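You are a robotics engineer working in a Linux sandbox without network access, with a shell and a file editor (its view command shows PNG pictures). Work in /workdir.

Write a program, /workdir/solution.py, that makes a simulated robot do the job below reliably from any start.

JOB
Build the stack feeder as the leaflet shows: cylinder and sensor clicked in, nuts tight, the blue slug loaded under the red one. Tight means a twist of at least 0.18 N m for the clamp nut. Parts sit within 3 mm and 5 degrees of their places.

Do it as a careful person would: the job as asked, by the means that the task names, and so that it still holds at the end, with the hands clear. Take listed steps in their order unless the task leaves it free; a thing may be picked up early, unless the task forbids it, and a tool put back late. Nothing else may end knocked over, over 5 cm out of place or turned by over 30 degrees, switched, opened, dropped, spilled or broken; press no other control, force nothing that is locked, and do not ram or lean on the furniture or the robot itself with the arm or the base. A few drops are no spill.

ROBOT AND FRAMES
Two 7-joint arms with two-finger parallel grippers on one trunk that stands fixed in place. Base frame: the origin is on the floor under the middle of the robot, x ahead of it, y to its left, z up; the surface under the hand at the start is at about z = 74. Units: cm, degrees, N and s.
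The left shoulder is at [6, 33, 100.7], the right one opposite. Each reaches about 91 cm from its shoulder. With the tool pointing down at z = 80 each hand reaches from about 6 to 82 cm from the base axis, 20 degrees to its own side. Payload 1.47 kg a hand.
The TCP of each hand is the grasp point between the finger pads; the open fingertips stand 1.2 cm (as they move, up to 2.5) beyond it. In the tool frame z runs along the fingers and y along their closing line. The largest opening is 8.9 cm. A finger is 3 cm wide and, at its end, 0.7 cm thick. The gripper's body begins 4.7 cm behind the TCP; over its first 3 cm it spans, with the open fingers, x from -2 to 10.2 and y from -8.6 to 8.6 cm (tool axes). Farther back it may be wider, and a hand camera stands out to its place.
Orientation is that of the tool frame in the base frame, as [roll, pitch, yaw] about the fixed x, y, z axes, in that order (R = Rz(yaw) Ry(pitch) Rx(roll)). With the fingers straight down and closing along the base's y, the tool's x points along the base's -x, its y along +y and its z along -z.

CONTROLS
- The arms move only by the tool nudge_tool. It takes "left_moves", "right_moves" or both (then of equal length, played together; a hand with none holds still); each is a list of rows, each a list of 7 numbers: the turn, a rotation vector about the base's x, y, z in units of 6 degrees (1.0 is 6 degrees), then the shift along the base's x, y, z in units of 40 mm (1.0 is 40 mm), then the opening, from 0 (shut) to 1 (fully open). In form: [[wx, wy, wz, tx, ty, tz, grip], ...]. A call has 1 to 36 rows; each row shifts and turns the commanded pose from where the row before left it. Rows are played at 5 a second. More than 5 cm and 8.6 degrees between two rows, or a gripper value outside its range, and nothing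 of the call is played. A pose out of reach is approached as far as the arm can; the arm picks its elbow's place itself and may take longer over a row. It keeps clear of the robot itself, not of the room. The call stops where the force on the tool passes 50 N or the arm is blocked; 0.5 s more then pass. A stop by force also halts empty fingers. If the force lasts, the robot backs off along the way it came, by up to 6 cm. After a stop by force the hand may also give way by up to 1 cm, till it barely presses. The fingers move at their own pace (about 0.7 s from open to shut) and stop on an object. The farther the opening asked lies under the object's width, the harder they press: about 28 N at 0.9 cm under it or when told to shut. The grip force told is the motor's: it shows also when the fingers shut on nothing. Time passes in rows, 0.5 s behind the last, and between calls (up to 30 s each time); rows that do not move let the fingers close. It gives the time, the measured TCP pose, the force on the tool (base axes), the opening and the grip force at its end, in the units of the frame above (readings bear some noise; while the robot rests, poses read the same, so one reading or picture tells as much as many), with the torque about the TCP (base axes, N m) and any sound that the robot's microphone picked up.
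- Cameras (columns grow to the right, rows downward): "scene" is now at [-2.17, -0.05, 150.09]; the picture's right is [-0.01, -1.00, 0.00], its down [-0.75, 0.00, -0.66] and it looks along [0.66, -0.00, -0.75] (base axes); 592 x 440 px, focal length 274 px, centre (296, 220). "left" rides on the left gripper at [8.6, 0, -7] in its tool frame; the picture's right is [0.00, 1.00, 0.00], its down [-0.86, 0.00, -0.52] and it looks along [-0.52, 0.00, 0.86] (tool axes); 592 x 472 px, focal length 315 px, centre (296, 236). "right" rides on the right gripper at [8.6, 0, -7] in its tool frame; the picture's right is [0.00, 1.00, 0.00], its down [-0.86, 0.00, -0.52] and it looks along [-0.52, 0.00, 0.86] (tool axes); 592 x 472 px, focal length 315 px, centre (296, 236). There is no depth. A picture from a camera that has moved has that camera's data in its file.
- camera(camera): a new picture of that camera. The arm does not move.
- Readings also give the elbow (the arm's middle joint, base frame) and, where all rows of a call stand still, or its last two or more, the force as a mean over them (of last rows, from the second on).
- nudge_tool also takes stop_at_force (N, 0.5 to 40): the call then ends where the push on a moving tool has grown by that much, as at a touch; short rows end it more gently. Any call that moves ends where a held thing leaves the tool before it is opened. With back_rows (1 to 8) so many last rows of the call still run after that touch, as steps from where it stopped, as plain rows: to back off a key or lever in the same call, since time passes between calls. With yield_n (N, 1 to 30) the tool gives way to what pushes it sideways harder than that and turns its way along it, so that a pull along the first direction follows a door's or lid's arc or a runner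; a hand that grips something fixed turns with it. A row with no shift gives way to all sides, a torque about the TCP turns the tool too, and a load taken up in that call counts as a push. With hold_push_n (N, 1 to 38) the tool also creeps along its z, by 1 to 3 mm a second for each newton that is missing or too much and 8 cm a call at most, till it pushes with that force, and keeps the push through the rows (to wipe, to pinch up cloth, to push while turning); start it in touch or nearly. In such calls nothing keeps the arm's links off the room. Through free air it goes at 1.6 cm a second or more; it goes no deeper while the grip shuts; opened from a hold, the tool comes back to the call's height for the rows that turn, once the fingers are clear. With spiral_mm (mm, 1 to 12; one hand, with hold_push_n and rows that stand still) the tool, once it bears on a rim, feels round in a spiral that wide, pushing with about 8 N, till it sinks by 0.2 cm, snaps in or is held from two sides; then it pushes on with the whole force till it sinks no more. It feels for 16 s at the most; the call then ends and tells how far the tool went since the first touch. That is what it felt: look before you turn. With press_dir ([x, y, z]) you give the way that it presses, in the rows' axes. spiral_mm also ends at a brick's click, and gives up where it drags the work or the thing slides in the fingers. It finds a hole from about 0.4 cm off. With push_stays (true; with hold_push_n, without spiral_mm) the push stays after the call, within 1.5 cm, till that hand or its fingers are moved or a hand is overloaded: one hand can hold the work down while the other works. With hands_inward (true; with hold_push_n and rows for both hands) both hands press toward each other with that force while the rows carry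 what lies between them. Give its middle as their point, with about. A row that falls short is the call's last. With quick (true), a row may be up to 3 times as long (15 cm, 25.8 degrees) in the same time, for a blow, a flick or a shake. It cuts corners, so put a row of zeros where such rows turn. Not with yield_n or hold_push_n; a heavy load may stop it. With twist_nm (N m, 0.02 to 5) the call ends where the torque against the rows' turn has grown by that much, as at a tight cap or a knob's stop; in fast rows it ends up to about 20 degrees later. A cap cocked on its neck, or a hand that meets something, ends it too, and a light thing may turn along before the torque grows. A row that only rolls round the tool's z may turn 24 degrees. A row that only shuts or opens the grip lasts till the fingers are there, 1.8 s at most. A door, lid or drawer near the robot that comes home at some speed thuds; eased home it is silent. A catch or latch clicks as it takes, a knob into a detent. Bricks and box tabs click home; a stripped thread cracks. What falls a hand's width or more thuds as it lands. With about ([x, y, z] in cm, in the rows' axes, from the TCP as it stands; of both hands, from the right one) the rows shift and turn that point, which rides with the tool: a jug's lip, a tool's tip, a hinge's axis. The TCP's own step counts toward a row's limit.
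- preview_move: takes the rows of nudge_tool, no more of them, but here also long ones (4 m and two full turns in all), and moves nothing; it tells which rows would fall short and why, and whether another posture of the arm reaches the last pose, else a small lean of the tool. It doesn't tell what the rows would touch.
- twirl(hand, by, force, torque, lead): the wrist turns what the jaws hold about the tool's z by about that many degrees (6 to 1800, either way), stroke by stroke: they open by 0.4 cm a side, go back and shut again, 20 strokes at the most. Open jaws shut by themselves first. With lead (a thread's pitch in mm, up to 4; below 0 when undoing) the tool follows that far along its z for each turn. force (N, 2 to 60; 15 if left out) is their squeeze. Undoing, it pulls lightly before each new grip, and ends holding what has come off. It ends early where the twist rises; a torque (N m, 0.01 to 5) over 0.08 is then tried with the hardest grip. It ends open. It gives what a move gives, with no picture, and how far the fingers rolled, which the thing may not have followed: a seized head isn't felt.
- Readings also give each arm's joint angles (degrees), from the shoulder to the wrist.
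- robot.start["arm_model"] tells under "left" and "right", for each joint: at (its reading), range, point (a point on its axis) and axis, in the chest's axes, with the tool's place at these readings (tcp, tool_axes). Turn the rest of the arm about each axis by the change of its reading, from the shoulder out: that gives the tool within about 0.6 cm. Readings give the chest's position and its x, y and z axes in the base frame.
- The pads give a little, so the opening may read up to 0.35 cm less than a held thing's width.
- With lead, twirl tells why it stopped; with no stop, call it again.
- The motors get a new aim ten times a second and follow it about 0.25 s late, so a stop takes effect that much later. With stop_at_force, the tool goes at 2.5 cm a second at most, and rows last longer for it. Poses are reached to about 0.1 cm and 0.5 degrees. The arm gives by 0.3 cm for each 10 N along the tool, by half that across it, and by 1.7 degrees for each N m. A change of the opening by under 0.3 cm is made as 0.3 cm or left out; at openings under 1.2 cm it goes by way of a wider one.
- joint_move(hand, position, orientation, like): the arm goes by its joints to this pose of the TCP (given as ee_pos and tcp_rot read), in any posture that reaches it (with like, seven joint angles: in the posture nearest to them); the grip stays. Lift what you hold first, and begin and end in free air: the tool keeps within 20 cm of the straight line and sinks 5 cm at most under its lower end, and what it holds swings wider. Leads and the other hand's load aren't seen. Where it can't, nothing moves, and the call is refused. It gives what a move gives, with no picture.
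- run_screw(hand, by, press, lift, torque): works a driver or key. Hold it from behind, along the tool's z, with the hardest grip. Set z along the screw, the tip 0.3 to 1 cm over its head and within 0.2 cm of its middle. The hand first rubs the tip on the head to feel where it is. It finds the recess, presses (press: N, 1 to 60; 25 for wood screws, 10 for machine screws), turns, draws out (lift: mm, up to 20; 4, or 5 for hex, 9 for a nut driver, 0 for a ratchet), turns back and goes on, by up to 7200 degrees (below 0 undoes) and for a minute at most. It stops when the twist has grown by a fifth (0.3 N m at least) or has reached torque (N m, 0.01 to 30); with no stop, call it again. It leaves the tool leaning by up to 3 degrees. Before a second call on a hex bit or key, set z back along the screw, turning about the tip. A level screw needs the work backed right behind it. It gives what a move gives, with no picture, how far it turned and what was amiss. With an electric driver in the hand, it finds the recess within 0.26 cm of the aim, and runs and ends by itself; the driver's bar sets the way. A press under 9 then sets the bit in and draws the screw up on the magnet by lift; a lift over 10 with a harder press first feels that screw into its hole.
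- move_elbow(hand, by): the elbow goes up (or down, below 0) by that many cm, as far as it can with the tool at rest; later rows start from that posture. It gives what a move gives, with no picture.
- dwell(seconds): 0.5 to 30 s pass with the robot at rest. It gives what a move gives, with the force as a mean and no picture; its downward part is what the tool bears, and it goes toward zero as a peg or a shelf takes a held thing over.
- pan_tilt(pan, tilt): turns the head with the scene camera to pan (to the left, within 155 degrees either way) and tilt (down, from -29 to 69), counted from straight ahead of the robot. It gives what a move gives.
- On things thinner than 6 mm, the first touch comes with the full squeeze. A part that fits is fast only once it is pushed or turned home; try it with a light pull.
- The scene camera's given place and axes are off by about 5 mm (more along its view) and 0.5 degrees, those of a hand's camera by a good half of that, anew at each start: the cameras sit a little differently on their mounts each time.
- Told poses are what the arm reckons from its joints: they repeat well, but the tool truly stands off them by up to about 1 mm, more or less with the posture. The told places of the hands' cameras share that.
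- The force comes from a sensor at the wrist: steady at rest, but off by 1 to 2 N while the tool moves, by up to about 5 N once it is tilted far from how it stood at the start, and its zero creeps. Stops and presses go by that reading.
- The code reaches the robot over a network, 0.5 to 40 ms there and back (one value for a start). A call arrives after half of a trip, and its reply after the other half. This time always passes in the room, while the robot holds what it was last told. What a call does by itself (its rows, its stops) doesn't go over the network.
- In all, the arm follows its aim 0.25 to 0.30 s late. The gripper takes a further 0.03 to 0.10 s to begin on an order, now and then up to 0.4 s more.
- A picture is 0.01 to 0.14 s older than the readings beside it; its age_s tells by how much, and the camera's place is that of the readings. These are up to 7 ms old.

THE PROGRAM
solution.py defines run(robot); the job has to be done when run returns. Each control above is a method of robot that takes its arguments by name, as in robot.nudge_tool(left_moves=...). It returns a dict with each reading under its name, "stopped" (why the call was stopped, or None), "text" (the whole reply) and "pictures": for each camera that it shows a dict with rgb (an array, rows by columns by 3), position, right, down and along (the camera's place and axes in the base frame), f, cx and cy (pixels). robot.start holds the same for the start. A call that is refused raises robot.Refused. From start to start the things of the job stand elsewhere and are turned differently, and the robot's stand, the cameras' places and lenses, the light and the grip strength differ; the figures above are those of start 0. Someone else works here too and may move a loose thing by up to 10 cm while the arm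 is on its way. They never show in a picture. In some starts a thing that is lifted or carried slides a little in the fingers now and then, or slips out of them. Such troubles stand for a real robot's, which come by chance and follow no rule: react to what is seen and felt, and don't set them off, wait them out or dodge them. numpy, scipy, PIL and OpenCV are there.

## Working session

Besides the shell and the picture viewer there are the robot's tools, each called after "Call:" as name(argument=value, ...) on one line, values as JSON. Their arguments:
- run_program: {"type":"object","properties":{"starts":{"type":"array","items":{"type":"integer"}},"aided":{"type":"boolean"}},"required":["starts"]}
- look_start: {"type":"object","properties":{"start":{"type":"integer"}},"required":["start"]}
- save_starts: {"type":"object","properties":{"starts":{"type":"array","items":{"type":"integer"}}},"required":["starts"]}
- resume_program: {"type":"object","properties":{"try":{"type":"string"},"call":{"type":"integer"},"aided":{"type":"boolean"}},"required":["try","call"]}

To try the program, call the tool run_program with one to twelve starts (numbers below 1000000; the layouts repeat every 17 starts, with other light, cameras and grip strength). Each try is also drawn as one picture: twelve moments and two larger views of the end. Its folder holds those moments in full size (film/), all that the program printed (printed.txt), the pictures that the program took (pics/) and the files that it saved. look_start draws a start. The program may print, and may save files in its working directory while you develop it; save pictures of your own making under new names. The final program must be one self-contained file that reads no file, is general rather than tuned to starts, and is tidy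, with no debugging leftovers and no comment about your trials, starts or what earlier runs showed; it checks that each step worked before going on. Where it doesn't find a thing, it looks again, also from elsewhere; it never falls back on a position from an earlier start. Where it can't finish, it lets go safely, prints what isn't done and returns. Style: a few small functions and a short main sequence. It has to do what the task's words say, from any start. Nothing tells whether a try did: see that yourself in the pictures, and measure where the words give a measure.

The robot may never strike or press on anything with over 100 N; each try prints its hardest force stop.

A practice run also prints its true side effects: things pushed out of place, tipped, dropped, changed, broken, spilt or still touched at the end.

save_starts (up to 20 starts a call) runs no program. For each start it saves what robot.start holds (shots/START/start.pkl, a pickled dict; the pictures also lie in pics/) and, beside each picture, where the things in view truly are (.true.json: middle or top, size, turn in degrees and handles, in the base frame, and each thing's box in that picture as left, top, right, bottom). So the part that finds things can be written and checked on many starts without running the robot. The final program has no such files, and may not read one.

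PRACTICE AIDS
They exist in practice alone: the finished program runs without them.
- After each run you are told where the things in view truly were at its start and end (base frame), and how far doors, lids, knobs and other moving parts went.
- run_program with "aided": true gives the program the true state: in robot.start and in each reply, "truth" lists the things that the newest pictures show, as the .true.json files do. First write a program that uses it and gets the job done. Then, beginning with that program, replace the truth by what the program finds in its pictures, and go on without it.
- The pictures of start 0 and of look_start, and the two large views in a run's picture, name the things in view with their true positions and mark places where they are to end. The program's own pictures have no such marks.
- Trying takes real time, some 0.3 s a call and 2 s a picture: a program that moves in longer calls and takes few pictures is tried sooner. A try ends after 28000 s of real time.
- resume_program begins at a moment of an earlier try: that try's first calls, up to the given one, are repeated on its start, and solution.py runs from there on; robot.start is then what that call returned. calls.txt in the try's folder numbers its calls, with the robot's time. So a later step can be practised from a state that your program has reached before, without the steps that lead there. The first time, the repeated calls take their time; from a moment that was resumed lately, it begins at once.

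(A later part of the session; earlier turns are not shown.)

View /workdir/v/a.png

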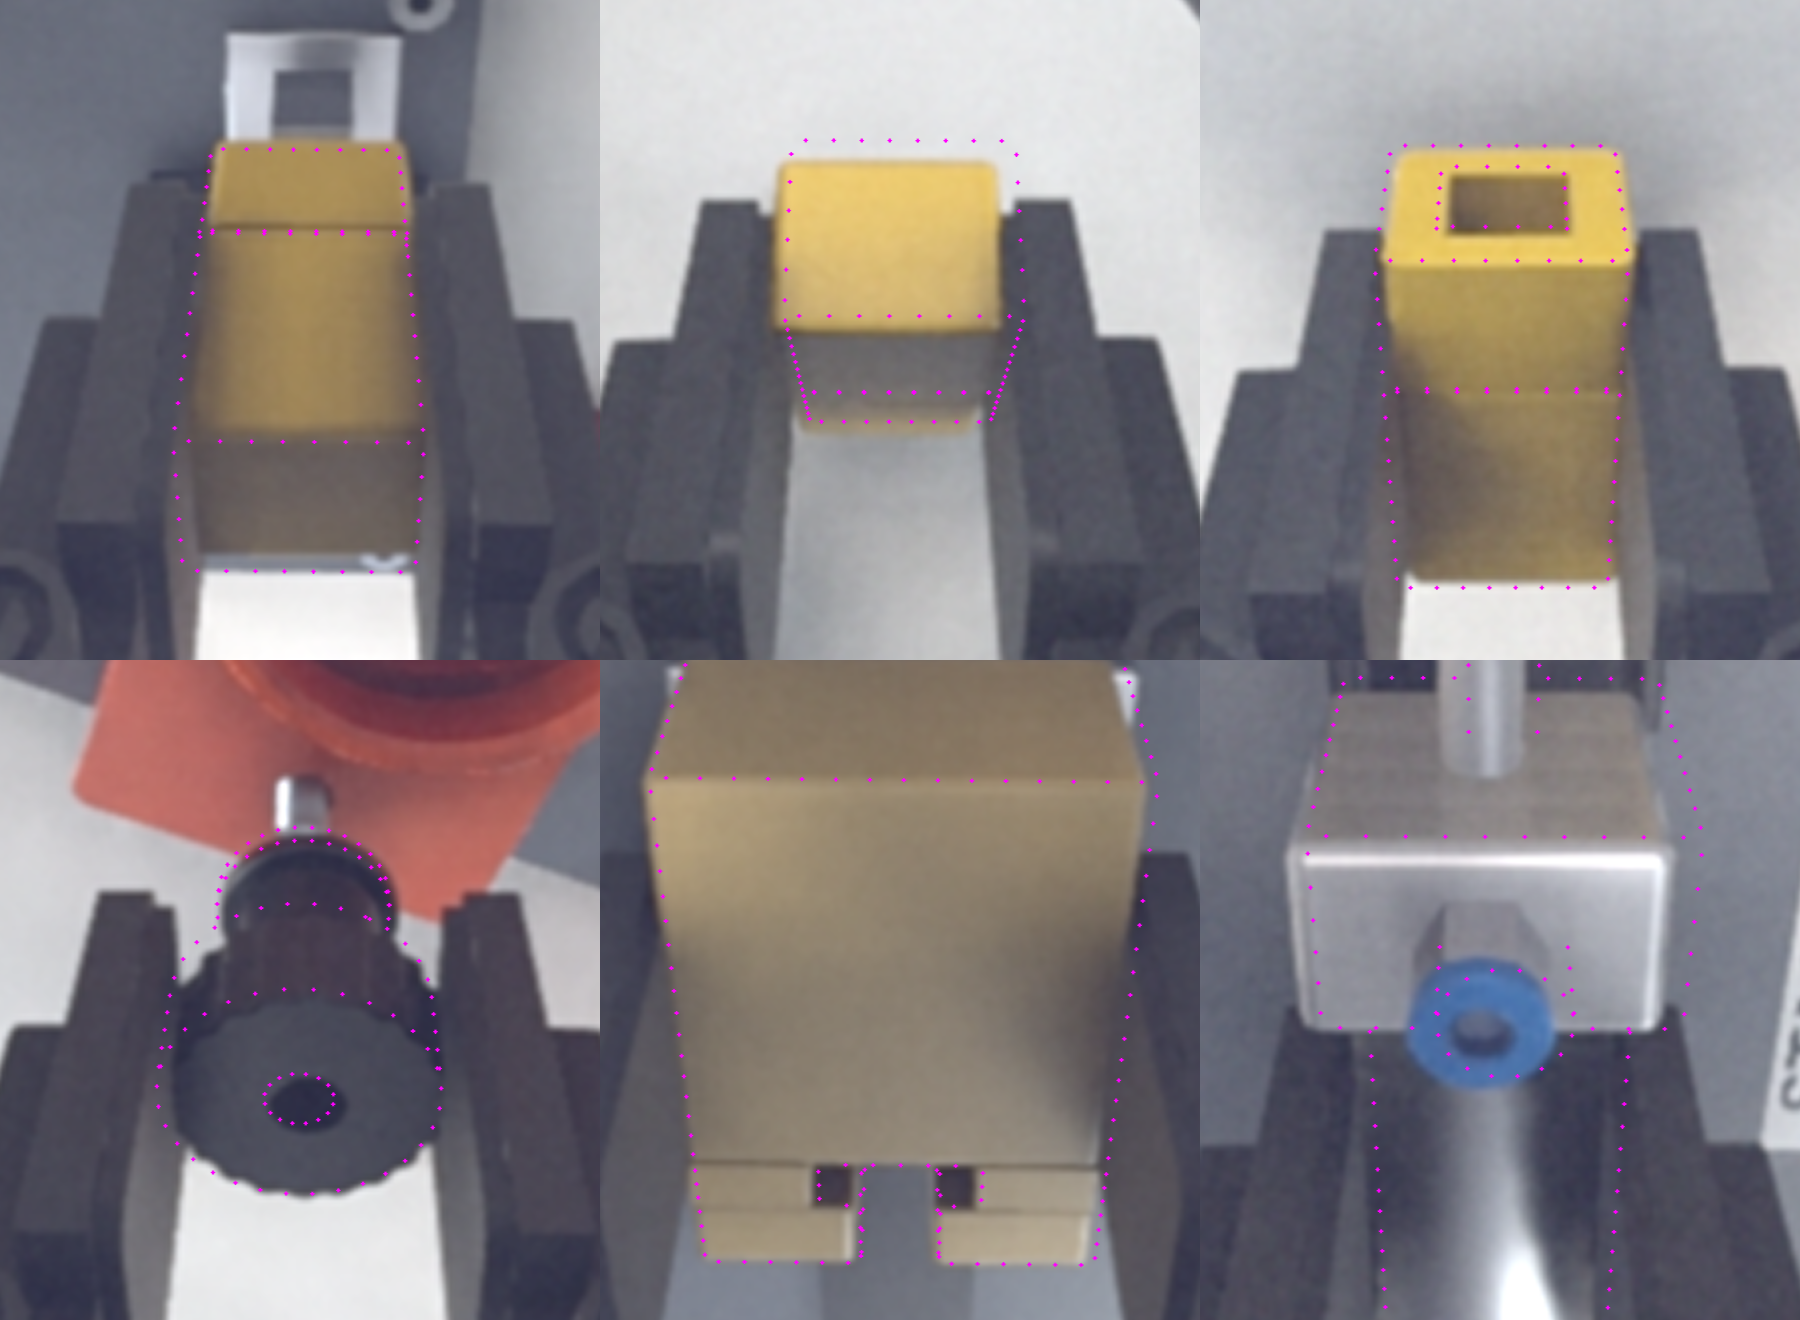

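```bash
cd /workdir && wc -l src/*.py x_dev.py && cat src/a_head.py src/b_shapes.py
```

```text
   50 src/a_head.py
  209 src/b_shapes.py
  178 src/c_vision.py
  127 src/d_arm.py
  147 src/e_plan.py
  379 src/f_steps.py
   30 x_dev.py
 1120 total
"""Builds the stack feeder of the leaflet.

Each part is found in the pictures, measured by fitting its edge model, regrasped on the table
if it lies the wrong way or out of reach, lined up over its place by the hand camera and put in
by feel. Lengths are in cm, angles in degrees, poses are 4 x 4 matrices in the base frame.
"""
from collections import namedtuple
from contextlib import suppress
from copy import copy
from dataclasses import dataclass
from functools import cache, cached_property, partial
from itertools import product

import cv2
import numpy as np
from numpy.linalg import inv, norm
from scipy.spatial.transform import Rotation


class Trouble(Exception):
    """A step did not work out and has to be tried afresh."""


# ---------------------------------------------------------------- poses

def pose(shift=(0, 0, 0), turn=(0, 0, 0)):
    T = np.eye(4)
    T[:3, :3] = cv2.Rodrigues(np.radians(np.array(turn, float)))[0]
    T[:3, 3] = shift
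    return T


def spin(angle):
    return pose(turn=(0, 0, angle))


def raised(T, height):
    return pose((0, 0, height)) @ T


def apply(T, points):
    return np.asarray(points) @ T[:3, :3].T + T[:3, 3]


def turn_between(A, B):
    return Rotation.from_matrix(B[:3, :3] @ A[:3, :3].T).as_rotvec(degrees=True)


DOWN = pose(turn=(0, 180, 0))
TABLE = 74


# ---------------------------------------------------------------- shapes

def prism(outline, low, high, axis=2):
    """A convex solid: its face planes, and samples of its edges with direction and both face normals."""
    count, up = len(outline), np.eye(3)[axis]
    foot, head = (np.roll(np.c_[outline, np.full(count, z)], axis + 1, 1) for z in (low, high))
    sides = np.cross(np.roll(foot, -1, 0) - foot, up)
    sides /= norm(sides, axis=1, keepdims=True)
    samples = []
    for i in range(count):
        edges = [(head[i - 1], head[i], sides[i - 1], up, False)]
        if high - low > 0.03:
            edges += [(foot[i - 1], foot[i], sides[i - 1], -up, False),
                      (foot[i], head[i], sides[i - 1], sides[i], count > 4)]
        for a, b, face, other_face, smooth in edges:
            pieces = int(norm(b - a) / 0.273) + 1
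            samples += [[*(a + (k + 0.5) / pieces * (b - a)), *((b - a) / pieces), *face, *other_face, smooth]
                        for k in range(pieces)]
    planes = np.vstack([np.c_[sides, (sides * foot).sum(1)], [*up, high], [*-up, -low]])
    return planes, np.array(samples)


def box(x, y, z):
    """Each extent is a pair of limits or a half width."""
    (x0, x1), (y0, y1), (z0, z1) = (sorted(v) if np.ndim(v) else (-v, v) for v in (x, y, z))
    return prism(np.array([(x0, y0), (x1, y0), (x1, y1), (x0, y1)]), z0, z1)


def rod(radius, span, at=(0, 0), axis=2):
    angles = np.linspace(0, 2 * np.pi, 32 if radius > 0.8 else 16, endpoint=False)
    radius *= 1 + angles[1] ** 2 / 12
    return prism(radius * np.c_[np.cos(angles), np.sin(angles)] + at, *span, axis)


def both(solid):
    """The solid for the side -1 and for the side +1."""
    return solid(-1), solid(1)


class Shape:
    def __init__(self, *solids):
        self.solids = solids
        samples = np.vstack([samples for _, samples in solids])
        self.points = samples[:, :3]
        touching = sum((self.points @ planes[:, :3].T - planes[:, 3]).max(1) < 0.004 for planes, _ in solids)
        self.edges = samples[touching == 1]

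    def moved(self, T):
        """The solids of the shape at the pose T."""
        turn = T[:3, :3].T
        return [(np.c_[planes[:, :3] @ turn, planes[:, 3] + planes[:, :3] @ turn @ T[:3, 3]],
                 np.c_[(apply(T, samples[:, :3]), *(samples[:, k:k + 3] @ turn for k in (3, 6, 9)), samples[:, 12])])
                for planes, samples in self.solids]

    def middle(self, T=np.eye(4)):
        points = apply(T, self.points)
        return (points.min(0) + points.max(0)) / 2

    def entry(self, eye, points):
        """At which share of the way from the eye to each point the shape is met; inf where it is not."""
        first = np.full(len(points), np.inf)
        for planes, _ in self.solids:
            start = (planes[:, :3] @ eye - planes[:, 3] + 0.004)[:, None]
            slope = planes[:, :3] @ (points - eye).T + 1e-12
            share = -start / slope
            enters, leaves = np.where(slope < 0, share, 0).max(0), np.where(slope > 0, share, np.inf).min(0)
            first = np.where((enters > 0) & (enters < leaves), np.minimum(first, enters), first)
        return first

    def seen_from(self, eye):
        sight = eye - self.edges[:, :3]
        one, other = ((self.edges[:, k:k + 3] * sight).sum(1) > 0 for k in (6, 9))
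        edges = self.edges[np.where(self.edges[:, 12] > 0, one ^ other, one | other)]
        return edges[self.entry(eye, edges[:, :3]) >= 1]


def finger_length(opening):
    """How far the fingertips stand beyond the TCP."""
    return np.sqrt(5.3 ** 2 - (opening / 2 - 1) ** 2) - 2.81


def hand_boxes(opening):
    tip, pad = finger_length(opening), opening / 2
    links = [(0, 0.72, 0, 3.75), (0.7, 1.2, 1.55, 3.75), (0.3, 2, 3.7, 5.7), (1, 3.6, 5.2, 7), (2, 4.9, 6.6, 8.6)]
    fingers = [((-1.55, 1.55), (side * (pad + inner), side * (pad + outer)), (tip - near, tip - far))
               for side in (-1, 1) for inner, outer, near, far in links]
    return fingers + [((-2, 2), (-5, 5), (-4.7, -8)), ((-5.8, 3.8), (-5, 5), (-8, -15)),
                      ((3.8, 11), (-1.5, 1.5), (-6.6, -10)), ((-5, 5), (-5, 5), (-15, -28))]


@cache
def hand_shape(opening):
    return Shape(*(box(*extents) for extents in hand_boxes(opening)))


@cache
def hand_points(opening):
    return np.array([(x, y, z) for xs, ys, zs in hand_boxes(opening)
                     for x in np.linspace(*xs, 4) for y in np.linspace(*ys, 4) for z in zs])


PLATE = Shape(
    box(14.5, 6, (-1.2, 0)), box((-10.82, -0.77), (-4.77, -3.61), (0, 0.02)),
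    box((-11.84, -2.76), 1.25, (0, 0.15)), box((-1.4, -1.05), 1.9, (0, 0.55)),
    box((11.91, 12.91), (3.4, 4.2), (0, 1.5)),
    *both(lambda s: rod(0.3, (0, 4.4), (7.2, 4.2 * s))),
    *both(lambda s: box((-7.3 + 4.61 * s, -7.3 + 4.82 * s), 0.88, (0, 0.72))),
    *(box(x, (2.07 * s, 2.49 * s), (0, 0.85)) for x in ((-1.39, 4.15), (10.23, 13.98)) for s in (-1, 1)),
    *(box(x, (1.37 * s, 1.62 * s), (0, 1.14)) for x in ((-11.55, -10.44), (-4.16, -3.05)) for s in (-1, 1)))
PUSHER = Shape(
    box((-1.5, 3), 2, (0, 2.2)), box((-3, -1.5), 2, (0, 0.65)),
    *both(lambda s: box((-3, -2.1), (0.4 * s, 2 * s), (0.65, 2.2))),
    *both(lambda s: box((-2.1, -1.5), (0.8 * s, 2 * s), (0.65, 2.2))))
CYLINDER = Shape(
    rod(1.1, (-2.9, 2.9), axis=0), rod(0.25, (4.5, 7.4), axis=0), rod(0.68, (7.4, 7.7), axis=0),
    *both(lambda s: box((2.9 * s, 4.5 * s), 1.3, 1.3)), *both(lambda s: rod(0.43, (1.3, 2.25), (3.7 * s, 0))))
SENSOR = Shape(box(1, 0.8, (0, 4)), box(0.53, 0.42, (-0.04, 0)), box(1.01, 0.81, (1.38, 1.42)),
               box(0.6, (-0.84, -0.8), (1.8, 3.5)))
BRIDGE = Shape(
    box(2.8, 5.4, (2.7, 3.5)), rod(2.8, (3.5, 4.7)), rod(2.45, (4.7, 4.72)),
    *both(lambda s: box(2.8, (2.1 * s, 5.4 * s), (0, 2.7))), *both(lambda s: rod(0.34, (3.5, 3.52), (0, 4.2 * s))))
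NUT = Shape(rod(1.3, (1.8, 3)), rod(0.72, (0.25, 1.8)), rod(0.95, (0, 0.25)), rod(0.32, (3, 3.02)))
TUBE = Shape(rod(2.4, (0, 10)))
SLUG = Shape(rod(2, (0, 2.5)))
LEAFLET = Shape(*Shape(box(21, (0, 29.7), (-0.02, 0))).moved(pose((0, 0, 0.55), (61, 0, 0))))


# ---------------------------------------------------------------- parts

X, Y, Z = np.eye(3)
Handle = namedtuple("Handle", "middle across width depth round_about", defaults=[None])
Grasp = namedtuple("Grasp", "tool middle width cost")
UPRIGHT, SIDES, ENDS, OVER = [(0, 0, 0)], [(90, 0, 0), (-90, 0, 0)], [(0, 90, 0), (0, -90, 0)], [(180, 0, 0)]
GAP = 0.8  # by so much the fingers open wider than a part


@dataclass
class Part:
    name: str
    shape: Shape
    colour: str
    place: tuple       # on the plate
    entry: float       # so far above its place it first meets the assembly
    lies: list         # the turns in which it can lie, the right one first
    handles: list      # where it can be held, the best one first
    symmetry: int = 1  # it fits in so many turns about the vertical
    tips_from: tuple = ()  # turns from which it falls into the right one
    base: str = "plate"    # the thing that it is lined up with
    push: float = 0        # the force that clicks it in
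    overtravel: float = 0.4  # by so much it is lowered past its place, to be sure that it bears

    def resting(self, turn):
        """The pose in which the part lies on the origin."""
        T = pose(turn=turn)
        return pose((*-self.shape.middle(T)[:2], -apply(T, self.shape.points)[:, 2].min())) @ T

    @cached_property
    def grasps(self):
        grasps = []
        pitches = np.add.outer((0, 90, 180, 270), (-30, -15, -7, 0, 7, 15, 30, 45)).ravel()
        for rank, handle in enumerate(self.handles):
            axis, step = (Z, 180) if handle.round_about is None else (handle.round_about, 22.5)
            side = np.roll(handle.across, 1)
            start = pose(handle.middle)
            start[:3, :3] = np.c_[np.cross(handle.across, side), handle.across, side]
            for angle, pitch in product(np.arange(0, 180, step), pitches):
                for flip in (0, 180):
                    T = pose(handle.middle, axis * angle) @ pose(-np.array(handle.middle)) @ start
                    T = T @ pose(turn=Y * pitch) @ spin(flip)
                    depth = min(handle.depth, self.room_for_fingers(T, handle.width))
                    if depth > -0.35:
                        tool = T @ pose(Z * (depth - finger_length(handle.width)))
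                        grasps.append(Grasp(tool, handle.middle, handle.width, rank + 2 * (handle.depth - depth)))
        return grasps

    def room_for_fingers(self, T, width):
        """How far fingertips can go along T before they near a face on which the part may lie."""
        tips = apply(T, list(product((-1.55, 1.55), np.array((-1, 1)) * ((width + GAP) / 2 + 0.72), (0,))))
        low, high, way = self.shape.points.min(0), self.shape.points.max(0), T[:3, 2]
        room = np.where(way > 0, high - tips.max(0), tips.min(0) - low) - 0.2
        facing = np.abs(way) > 0.45
        return (room[facing] / np.abs(way[facing])).min()


def nut(name, y):
    return Part(name, NUT, "black", (7.2, y, 3.5), 1, UPRIGHT + ENDS[:1] + OVER + [(0, 79, 0)],
                [Handle((0, 0, 2.4), X, 2.6, 0.55, Z)], symmetry=16)


def slug(colour):
    return Part(colour + " slug", SLUG, colour, (7.2, 0, 12.7), 0.8, UPRIGHT + ENDS[:1],
                [Handle((0, 0, 1.25), X, 4, 0, Z)], symmetry=16, base="tube", overtravel=0)


PARTS = [
    Part("pusher", PUSHER, "tan", (2.05, 0, 0), 0.85, UPRIGHT + SIDES + ENDS + OVER,
         [Handle((0, 0, 1.1), Y, 4, 0), Handle((0, 0, 1.1), X, 6, 0.2), Handle((0.5, 0, 1.1), Z, 2.2, 0.5)]),
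    Part("cylinder", CYLINDER, "silver", (-7.3, 0, 1.45), 1.45, UPRIGHT + SIDES,
         [Handle((0, 0, 0), Y, 2.2, 0.7, X)], tips_from=((30, 0, 0), (-30, 0, 0)), push=30),
    Part("sensor", SENSOR, "yellow", (12.41, 3.8, 0), 1.5, UPRIGHT + SIDES + ENDS + OVER,
         [Handle((0, 0, 2.2), X, 2, 0.6), Handle((0, 0, 2.2), Y, 1.6, 0.4)], push=25),
    Part("bridge", BRIDGE, "orange", (7.2, 0, 0), 4.4, UPRIGHT + SIDES[:1] + ENDS[:1] + OVER,
         [Handle((0, 0, 3.1), X, 5.6, 0.55), Handle((0, 3.8, 1.9), X, 5.6, 0.5), Handle((0, 4.4, 1.75), Z, 3.5, 0.5)],
         symmetry=2),
    nut("near nut", -4.2), nut("far nut", 4.2),
    Part("tube", TUBE, "green", (7.2, 0, 3.5), 1.2, UPRIGHT + ENDS[:1], [Handle((0, 0, 7.5), X, 4.8, 0.5, Z)], symmetry=16, base="bridge"),
    slug("blue"), slug("red")]
```

```bash
cd /workdir && cat src/c_vision.py src/d_arm.py
```

```text
# ---------------------------------------------------------------- pictures

COLOURS = {  # hue, saturation and brightness, with the table as white
    "tan": ((26, 52), (0.25, 0.54), (0.3, 2)), "yellow": ((28, 60), (0.54, 1), (0.3, 2)),
    "orange": ((-2, 22), (0.35, 1), (0.3, 2)), "red": ((-25, -2), (0.35, 1), (0.3, 2)),
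    "green": ((90, 165), (0.2, 1), (0.15, 2)), "blue": ((200, 235), (0.4, 1), (0.35, 2)),
    "black": ((-60, 300), (0, 0.4), (0, 0.46)), "silver": ((-60, 300), (0, 0.25), (0.4, 0.8))}


def grid(x, y, step, z):
    rows, columns = np.meshgrid(np.arange(x[0], x[1] + 1e-6, step), np.arange(y[0], y[1] + 1e-6, step), indexing="ij")
    return np.stack([rows, columns, np.full_like(rows, z)], -1)


def sample(image, pixels):
    return cv2.remap(image, pixels.astype("f4"), None, cv2.INTER_LINEAR, borderMode=cv2.BORDER_REPLICATE)


class Picture:
    def __init__(self, shot, correction=np.eye(4)):
        self.told = pose(shot["position"])
        self.told[:3, :3] = Rotation.from_matrix(np.c_[shot["right"], shot["down"], shot["along"]]).as_matrix()
        self.pose = self.told @ correction
        self.focal, self.centre = shot["f"], np.array([shot["cx"], shot["cy"]]) - 0.5
        self.screens = []  # shapes, with their poses, that hide what is behind them
        self.image = cv2.GaussianBlur(shot["rgb"].astype("f4"), (0, 0), 0.7)
        pixels = self.project(grid((30, 95), (-50, 50), 1, TABLE))
        table = sample(self.image, pixels)[self.inside(pixels)]
        self.image /= np.median(table[table.min(1) >= np.percentile(table.min(1), 65)], 0)

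    def project(self, points):
        local = apply(inv(self.pose), points)
        return local[..., :2] * (self.focal / np.maximum(local[..., 2:], 1e-3)) + self.centre

    def inside(self, pixels):
        return ((pixels > 3) & (pixels < np.array(self.image.shape[1::-1]) - 4)).all(-1)

    def hidden(self, points, screens=None, beyond=1):
        """Which points lie behind a screen, or with a large `beyond`, on any line of sight to one."""
        hidden = np.zeros(len(points), bool)
        for shape, T in self.screens if screens is None else screens:
            hidden |= shape.entry(apply(inv(T), self.pose[:3, 3]), apply(inv(T), points)) < beyond
        return hidden

    @cached_property
    def masks(self):
        hsv = cv2.cvtColor(self.image, cv2.COLOR_RGB2HSV)
        hsv[..., 0] = (hsv[..., 0] + 60) % 360 - 60
        return {name: (cv2.inRange(hsv, *zip(*np.array(limits, float))) / 255).astype("f4")
                for name, limits in COLOURS.items()}

    def shows(self, colour, points):
        pixels = self.project(points)
        return (sample(self.masks[colour], pixels) > 0.5) & self.inside(pixels)

    @cached_property
    def edge_maps(self):
        """For eight directions, how clear an edge of that direction lies near each pixel."""
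        dx, dy = (cv2.Sobel(self.image, -1, *order, scale=1 / 8) for order in ((1, 0), (0, 1)))
        maps = []
        for angle in np.arange(8) * np.pi / 8:
            across = norm(dx * np.cos(angle) + dy * np.sin(angle), axis=2)
            along = norm(dy * np.cos(angle) - dx * np.sin(angle), axis=2)
            clear = np.clip((across - 1.5 * along - 0.01) / 0.04, 0, 1).astype("f4")
            maps.append(cv2.GaussianBlur(cv2.dilate(clear, np.ones((3, 3))), (0, 0), 1.2))
        return np.array(maps)

    def outline(self, shape, T):
        """The shape's edge samples in view: their points, pixels, normals in the picture and weights."""
        edges = shape.seen_from(apply(inv(T), self.pose[:3, 3]))
        points = apply(T, edges[:, :3])
        pixels = self.project(points)
        tangents = self.project(apply(T, edges[:, :3] + edges[:, 3:6])) - pixels
        lengths = norm(tangents, axis=1) + 1e-9
        keep = self.inside(pixels) & ~self.hidden(points)
        normals = tangents[:, ::-1] * (-1, 1) / lengths[:, None]
        return edges[keep, :3], pixels[keep], normals[keep], np.minimum(lengths[keep] / 4, 1)

    def nearest_edges(self, pixels, normals, reach):
        """How far along each normal the nearest edge lies, and how clear it is."""
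        steps = np.arange(-reach - 1, reach + 1.01, 0.5)
        lines = pixels[:, None] + normals[:, None] * steps[:, None]
        aside = normals[:, None, ::-1] * (-1, 1)
        profiles = sum(sample(self.image, lines + k * aside) for k in (-1, 0, 1)) / 3
        slopes = norm(profiles[:, 2:] - profiles[:, :-2], axis=2)
        before, here, after, steps = slopes[:, :-2], slopes[:, 1:-1], slopes[:, 2:], steps[2:-2]
        peaks = (here >= before) & (here > after)
        best = np.arange(len(pixels)), (np.sqrt(here) * peaks * np.exp(-(steps / reach) ** 2 / 2)).argmax(1)
        bend = np.minimum(before - 2 * here + after, -1e-6)
        offsets = steps + np.clip((before - after) / bend, -1, 1) / 4
        return offsets[best], np.clip((here[best] - 0.012) / 0.04, 0, 1) * peaks[best]


def adjust(sights, spread, reaches):
    """Finds the unknowns that lay the shapes' edges onto those in the pictures.

    A sight is a picture, a shape and a function from the unknowns to the shape's pose. Also returns
    how much edge was found where it should be, and how much was looked for.
    """
    x, prior = np.zeros(len(spread)), np.diag(1 / np.square(spread))
    for reach in reaches:
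        rows = []
        for picture, shape, place in sights:
            points, pixels, normals, weights = picture.outline(shape, place(x))
            if len(points):
                slopes = [((picture.project(apply(place(x + dx), points)) - pixels) * normals).sum(1) * 1e3
                          for dx in np.eye(len(x)) / 1e3]
                rows.append(np.c_[(*picture.nearest_edges(pixels, normals, reach), weights, *slopes)])
        if not rows:
            return x, 0, 1
        rows = np.vstack(rows)
        (offsets, clear, weights), slopes, step = rows[:, :3].T, rows[:, 3:], np.zeros(len(x))
        for _ in range(6):
            trust = weights * clear / (1 + ((offsets - slopes @ step) / (0.3 * reach)) ** 2)
            step = np.linalg.solve((slopes.T * trust) @ slopes + prior, (slopes.T * trust) @ offsets - prior @ x)
        x = x + step
    return x, (weights * np.sqrt(clear) * np.exp(-((offsets - slopes @ step) / 1.3) ** 2)).sum(), weights.sum()


# How unsure a pose is along and about x, y and z
LEVEL = 2, 2, 0.001, 0.01, 0.01, 10           # of a thing on the table
TUMBLED = 2, 2, 1, 15, 15, 15                 # of one that lies on others
BUILT_IN = 0.2, 0.2, 0.08, 0.01, 0.01, 0.7    # of one that was measured before
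STEADY = 0.001, 0.1, 0.2, 0.01, 0.01, 0.01    # of a held part, in the tool's axes
SLID = 0.3, 0.1, 0.3, 3, 8, 2                 # of one that has slid in the fingers
Fit = namedtuple("Fit", "pose support score")


def fit(shape, T, pictures, spread=LEVEL, reaches=(6, 4, 2.5, 2), pivot=None):
    pivot = pose(T[:3, 3]) if pivot is None else pivot
    arm = inv(pivot) @ T

    def place(x):
        return pivot @ pose(x[:3], x[3:]) @ arm

    x, found, sought = adjust([(picture, shape, place) for picture in pictures], spread, reaches)
    return Fit(place(x), found / sought, found - 0.45 * sought)


def search(shape, poses, pictures, radius, step):
    """Slides the shape level from each of the poses; returns the best place for each, and its score."""
    shifts = grid((-radius, radius), (-radius, radius), step, 0).reshape(-1, 3)
    found = []
    for T in poses:
        scores = np.zeros(len(shifts))
        for picture in pictures:
            points, _, normals, weights = picture.outline(shape, T)
            stride = len(points) // 70 + 1
            pixels = picture.project(apply(T, points[::stride]) + shifts[:, None]).round().astype(int)
            columns, rows = np.moveaxis(np.clip(pixels, 0, np.array(picture.image.shape[1::-1]) - 1), 2, 0)
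            ways = np.round(np.arctan2(*normals[::stride].T[::-1]) * 8 / np.pi).astype(int) % 8
            scores += (picture.edge_maps[ways, rows, columns] - 0.3) @ weights[::stride] * stride
        found.append((scores.max(), pose(shifts[scores.argmax()]) @ T))
    return sorted(found, key=lambda item: -item[0])


def best_fit(shape, poses, pictures, radius, step, count, spread=LEVEL):
    """Fits the most promising of the poses that differ from each other, and returns the best fit."""
    starts = []
    for _, T in search(shape, poses, pictures, radius, step):
        if len(starts) < count and all(norm(turn_between(T, other)) > 25 for other in starts):
            starts.append(T)
    return max((fit(shape, T, pictures, spread) for T in starts), key=lambda found: found.score)


def calibrate(pictures, plate):
    """From views of the plate all round: how the camera sits on its mount, and the plate's pose."""
    def moved(x):
        return pose(plate[:3, 3]) @ pose(x[6:9], x[9:]) @ pose(-plate[:3, 3]) @ plate

    def seen_by(picture):
        return lambda x: picture.pose @ inv(picture.pose @ pose(x[:3], x[3:6])) @ moved(x)

    x, found, sought = adjust([(picture, PLATE, seen_by(picture)) for picture in pictures],
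                              (0.5,) * 6 + LEVEL, (10, 7, 4, 3, 2, 2))
    return pose(x[:3], x[3:6]), Fit(moved(x), found / sought, found - 0.45 * sought)


# ---------------------------------------------------------------- arms

OPEN = 8.9
REACH = 64.7        # greatest distance from the shoulder to the wrist
WRIST = 24.7, 7.6   # the wrist lies so far behind the TCP and so far beside the tool's axis
ELBOW_UP = [-29, -25, 0, 135, 0, 70, -90]


def lean_of(T):
    """The rotation vector that tips a hand that points down into the direction of T."""
    axis = np.cross((0, 0, -1), T[:3, 2])
    return axis / max(norm(axis), 1e-9) * np.degrees(np.arccos(np.clip(-T[2, 2], -1, 1)))


class Arm:
    def __init__(self, robot, side):
        self.robot, self.side = robot, side
        self.sign = 1 if side == "left" else -1
        self.shoulder = np.add(robot.start["arm_model"][side]["point"][0], robot.start["chest position"])
        self.home = 33, 48 * self.sign, 103
        self.camera_fix = np.eye(4)
        self.opening = OPEN
        self.parked = False
        self.read(robot.start)

    def read(self, reply):
        self.tool = pose(reply[self.side + "_ee_pos"])
        self.tool[:3, :3] = Rotation.from_euler("xyz", reply[self.side + "_tcp_rot"], degrees=True).as_matrix()
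        self.width = reply[self.side + "_gripper_width"]
        self.joints = reply[self.side + "_joint angles"]
        return reply

    def stretch(self, T):
        """The distance from shoulder to wrist that tool poses need."""
        z = T[..., :3, 2]
        v = T[..., :3, 3] - WRIST[0] * z - self.shoulder
        along = (v * z).sum(-1)
        return np.hypot(along, norm(np.cross(v, z), axis=-1) - WRIST[1])

    def bearing(self, point):
        return np.degrees(np.arctan2(point[..., 1] - self.shoulder[1], point[..., 0] - self.shoulder[0]))

    def winding(self, T):
        """How far the wrist is wound up, 0 to 360; at both ends the camera is on the shoulder's side."""
        x, z = T[..., :3, 0], T[..., :3, 2]
        level = x[..., :2] + z[..., :2] * (x[..., 2] / (1 - z[..., 2] + 1e-9))[..., None]
        yaw = np.degrees(np.arctan2(-level[..., 1], -level[..., 0]))
        return self.sign * (yaw - self.bearing(T[..., :3, 3])) % 360

    def strain(self, T, lean):
        """The cost of tool poses that lean by so much; inf where the arm cannot take them."""
        stretch, wound = self.stretch(T), np.abs(self.winding(T) - 180)
        bearing = np.radians(self.bearing(T[..., :3, 3]))
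        outward = T[..., 0, 2] * np.cos(bearing) + T[..., 1, 2] * np.sin(bearing)
        able = (stretch <= REACH) & (wound < 165 - 0.7 * lean) & (outward < 0.55)
        return np.where(able, lean / 25 + (wound / 165) ** 8 + (stretch / REACH) ** 8 / 2, np.inf)

    def posed(self, point, winding, lean=(0, 0, 0)):
        point = np.array(point, float)
        return pose(point, lean) @ spin(self.bearing(point) + self.sign * winding) @ DOWN

    def within_reach(self, T):
        """T, leaning outward about the TCP as little as the arm's length allows."""
        bearing = np.radians(self.bearing(T[:3, 3]))
        step = pose(turn=(0.25 * np.sin(bearing), -0.25 * np.cos(bearing), 0))[:3, :3]
        T = T.copy()
        for _ in range(160):
            if self.stretch(T) <= REACH:
                break
            T[:3, :3] = step @ T[:3, :3]
        return T

    def path(self, A, B, step=3.5):
        """Poses along the straight line from A to B that do not wind the wrist past its ends."""
        ends = np.array([[*T[:3, 3], self.winding(T), *lean_of(T)] for T in (A, B)])
        count = int(norm(B[:3, 3] - A[:3, 3]) / step) + 1
        while True:
            between = np.linspace(*ends, count + 1)[1:]
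            poses = [self.within_reach(self.posed(v[:3], v[3], v[4:])) for v in between]
            widest = max(norm(turn_between(*pair)) for pair in zip([A] + poses, poses))
            if widest < 8 or count > 200:
                return poses
            count = int(count * widest / 7.5) + 1

    def play(self, poses, **options):
        """Takes the tool through the poses in as few calls as possible and returns the last reply."""
        self.parked = False
        grip = float(np.clip(self.opening / OPEN, 0, 1))
        rows = [[*(turn_between(A, B) / 6).tolist(), *((B[:3, 3] - A[:3, 3]) / 4).tolist(), grip]
                for A, B in zip([self.tool] + poses, poses)]
        for first in range(0, len(rows), 36):
            reply = self.read(self.robot.nudge_tool(**{self.side + "_moves": rows[first:first + 36]}, **options))
            if reply["stopped"]:
                break
        return reply

    def go(self, *targets, step=3):
        poses = [self.tool]
        for T in targets:
            poses += self.path(poses[-1], T, step)
        reply = self.play(poses[1:])
        if reply["stopped"] or norm(self.tool[:3, 3] - targets[-1][:3, 3]) > 0.6:
            raise Trouble(f"the {self.side} hand did not get to its aim: {reply['stopped']}")

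    def touches(self, target, force=4, step=0.12):
        """Goes slowly to the target, and tells whether a touch stopped it."""
        return bool(self.play(self.path(self.tool, target, step), stop_at_force=force)["stopped"])

    def press(self, force, **options):
        return self.play([self.tool] * 8, hold_push_n=force, press_dir=[0, 0, -1], **options)

    def grip(self, opening):
        self.opening = opening
        self.play([self.tool])

    def park(self):
        angles = Rotation.from_matrix(self.posed(self.home, 90)[:3, :3]).as_euler("xyz", degrees=True).tolist()
        self.read(self.robot.joint_move(hand=self.side, position=list(self.home), orientation=angles, like=ELBOW_UP))
        self.parked = True

    def look(self):
        self.read(self.robot.dwell(seconds=0.5))
        picture = Picture(self.robot.camera(camera=self.side)["pictures"][self.side], self.camera_fix)
        picture.screens = [(hand_shape(round(self.width, 1)), self.tool)]
        return picture
```

```bash
cd /workdir && cat src/e_plan.py
```

```text
# ---------------------------------------------------------------- the table top

CELL = 0.25
GROUND = grid((25, 110), (-65, 65), CELL, TABLE)
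BODIES = {"tan": (0.3, 1.9, 2.2), "yellow": (0.3, 1.3, 1.6), "orange": (2.8, 3.4, 4.7), "green": (1.5, 9.5, 10),
          "red": (0.3, 2.2, 2.5), "blue": (0.3, 2.2, 2.5), "black": (1.9, 2.9, 3.5)}  # two heights in it, and its top
DRAB = "black", "silver"


def disc(radius):
    return cv2.getStructuringElement(cv2.MORPH_ELLIPSE, (2 * round(radius / CELL) + 1,) * 2)


def widened(heights, margin):
    return cv2.dilate(heights, disc(margin))


def cells_of(points):
    cells = np.clip((points[..., :2] - GROUND[0, 0, :2]) / CELL + 0.5, 0, np.array(GROUND.shape[:2]) - 1).astype(int)
    return cells[..., 0], cells[..., 1]


def heights_of(things):
    heights = np.zeros(GROUND.shape[:2], "f4")
    for shape, T in things:
        area = tuple(slice(cells.min(), cells.max() + 1) for cells in cells_of(apply(T, shape.points)))
        share = shape.entry(apply(inv(T), T[:3, 3] + 1e4 * Z), apply(inv(T), GROUND[area].reshape(-1, 3)))
        heights[area] = np.maximum(heights[area], ((1 - share) * (T[2, 3] + 1e4 - TABLE)).reshape(heights[area].shape))
    return heights


def footprints(picture, colour, levels, known):
    """The cells above which the picture shows the colour at all these heights, apart from known things."""
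    hit = np.all([picture.shows(colour, GROUND + level * Z) for level in levels], 0)
    screens = [thing for thing in picture.screens + known if thing[0] is not PLATE or colour in DRAB]
    hit[hit] = ~picture.hidden(GROUND[hit] + levels[0] * Z, screens, beyond=np.inf)
    return hit


def bare_table(picture, level):
    """The cells that look bright, and about as bright as anything near them."""
    here = sample(picture.image.min(2), picture.project(GROUND + level * Z))
    near = cv2.morphologyEx(cv2.GaussianBlur(here, (0, 0), 1.5), cv2.MORPH_CLOSE, np.ones((41, 41)))
    return (here > 0.85 * near) & (near > 0.65)


def sightings(part, picture, known):
    """Places where the picture shows a patch of the part's colour; those of its size that stand alone come first."""
    level = 0.8 * part.shape.middle(part.resting(part.lies[0]))[2]
    area = 1.3 * np.prod(np.ptp(part.shape.points, axis=0)) ** (2 / 3) / CELL ** 2
    bare = bare_table(picture, level)
    patches = (footprints(picture, part.colour, [level], known) & ~bare).astype("u1")
    if part.colour in DRAB:
        patches = cv2.morphologyEx(patches, cv2.MORPH_OPEN, np.ones((4, 4)))
    count, labels = cv2.connectedComponents(cv2.morphologyEx(patches, cv2.MORPH_CLOSE, disc(0.75)))
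    found = []
    for patch in ((labels == label).astype("u1") for label in range(1, count)):
        misfit = abs(np.log(patch.sum() / area))
        if misfit < 2:
            rim = widened(patch, 2.5) > widened(patch, 1.25)
            found.append((misfit - 4 * min(bare[rim].mean(), 0.75), GROUND[patch > 0].mean(0)))
    return [spot for _, spot in sorted(found, key=lambda item: item[0]) if spot[0] < 92 and abs(spot[1]) < 58]


class Surroundings:
    """How high things stand on the table: those known by shape, and those that show in the pictures."""

    def __init__(self, known, pictures, without=()):
        seen = np.max([footprints(picture, colour, levels, known) * np.float32(top)
                       for picture in pictures for colour, (*levels, top) in BODIES.items()], 0)
        vacated, built = widened(heights_of(without), 1) > 0, heights_of(known)
        self.heights = np.where(built > 0, built, seen * ~vacated)
        self.free = (bare_table(pictures[0], 0.5) | vacated) & (self.heights == 0)
        self.layers = np.dstack([built] + [widened(self.heights, margin) for margin in (0.25, 0.75, 1.75)])

    def including(self, shape, T):
        more = copy(self)
        more.layers = np.maximum(self.layers, widened(heights_of([(shape, T)]), 1.75)[..., None] * (0, 0, 0, 1))
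        return more

    def crowding(self, points):
        """The cost of each set of points standing where it does, by how near it comes to things."""
        inside = (self.layers[cells_of(points)] + TABLE + 0.1 > points[..., 2:]).any(-2)
        return inside @ (1e4, 20, 3, 0.7)

    def shortfall(self, points):
        """How much higher the points have to be to pass over everything."""
        return (np.maximum(self.layers[..., -1][cells_of(points)], 2) + TABLE + 1.5 - points[..., 2]).max()

    def free_spots(self, radius):
        free = cv2.distanceTransform(self.free.astype("u1"), cv2.DIST_L2, 5) * CELL
        free[(np.abs(GROUND[..., 0] - 52) > 14) | (np.abs(GROUND[..., 1]) > 30)] = 0
        spots = []
        while free.max() > radius and len(spots) < 8:
            spots.append(GROUND.reshape(-1, 3)[free.argmax()])
            free[norm(GROUND - spots[-1], axis=2) < 7] = 0
        return spots


# ---------------------------------------------------------------- planning

Move = namedtuple("Move", "arm grasp target final")


def effort(arms, part, places, around, lean_limit=62, lift=2):
    """The cost of holding the part at each of the places, by each arm with each grasp."""
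    tools = np.array(places)[:, None] @ np.array([grasp.tool for grasp in part.grasps])
    hands = np.array([hand_points(grasp.width + GAP) for grasp in part.grasps], "f4")
    lean = np.degrees(np.arccos(np.clip(-tools[..., 2, 2], -1, 1)))
    costs = np.array([arm.strain(raised(tools, lift), lean) for arm in arms]) + np.where(lean > lean_limit, np.inf, 0)
    for place, usable in enumerate(np.isfinite(costs).any(0)):
        T = tools[place, usable].astype("f4")
        costs[:, place, usable] += around.crowding(hands[usable] @ T[:, :3, :3].transpose(0, 2, 1) + T[:, None, :3, 3])
    return np.hstack(costs + np.array([grasp.cost for grasp in part.grasps]) / 2)


def plan(arms, part, start, goals, around, setbacks):
    """The next move on the cheapest way to one of the goals, which may lead by way of free spots on the table.

    After setbacks the costs are blurred, so that other moves get their chance.
    """
    def blurred(costs):
        return costs + setbacks * np.random.default_rng(setbacks).random(costs.shape)

    targets = [goal @ spin(360 * k / part.symmetry) for goal in goals for k in range(part.symmetry)]
    finals = len(targets)
    picking = blurred(effort(arms, part, [start], around)[0])
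    placing = blurred(effort(arms, part, targets, around, 20, part.entry + 1))
    spots = around.free_spots(np.ptp(part.shape.points, axis=0).max() / 2 + 1)
    if spots and (picking + placing).min() > 4:
        lies = [part.resting(turn) for turn in (*part.lies, *part.tips_from)]
        stops = [pose(spot) @ spin(yaw) @ lie for spot in spots for yaw in range(0, 360, 30) for lie in lies]
        holding = blurred(effort(arms, part, stops, around))
        onward = np.full(holding.shape, np.inf)
        for _ in range(4):
            remaining = (holding + np.minimum(placing.min(0), onward.min(0))).min(1).reshape(-1, len(lies))
            remaining[:, len(part.lies):] = remaining[:, :1]
            onward = holding + 4 + remaining.reshape(-1, 1)
        placing, targets = np.vstack([placing, onward]), targets + stops
    total = picking + placing
    if total.min() > 1e3:
        raise Trouble("no hand can get at it")
    target, choice = np.unravel_index(total.argmin(), total.shape)
    arm, grasp = divmod(choice, len(part.grasps))
    return Move(arms[arm], part.grasps[grasp], targets[target], target < finals)
```

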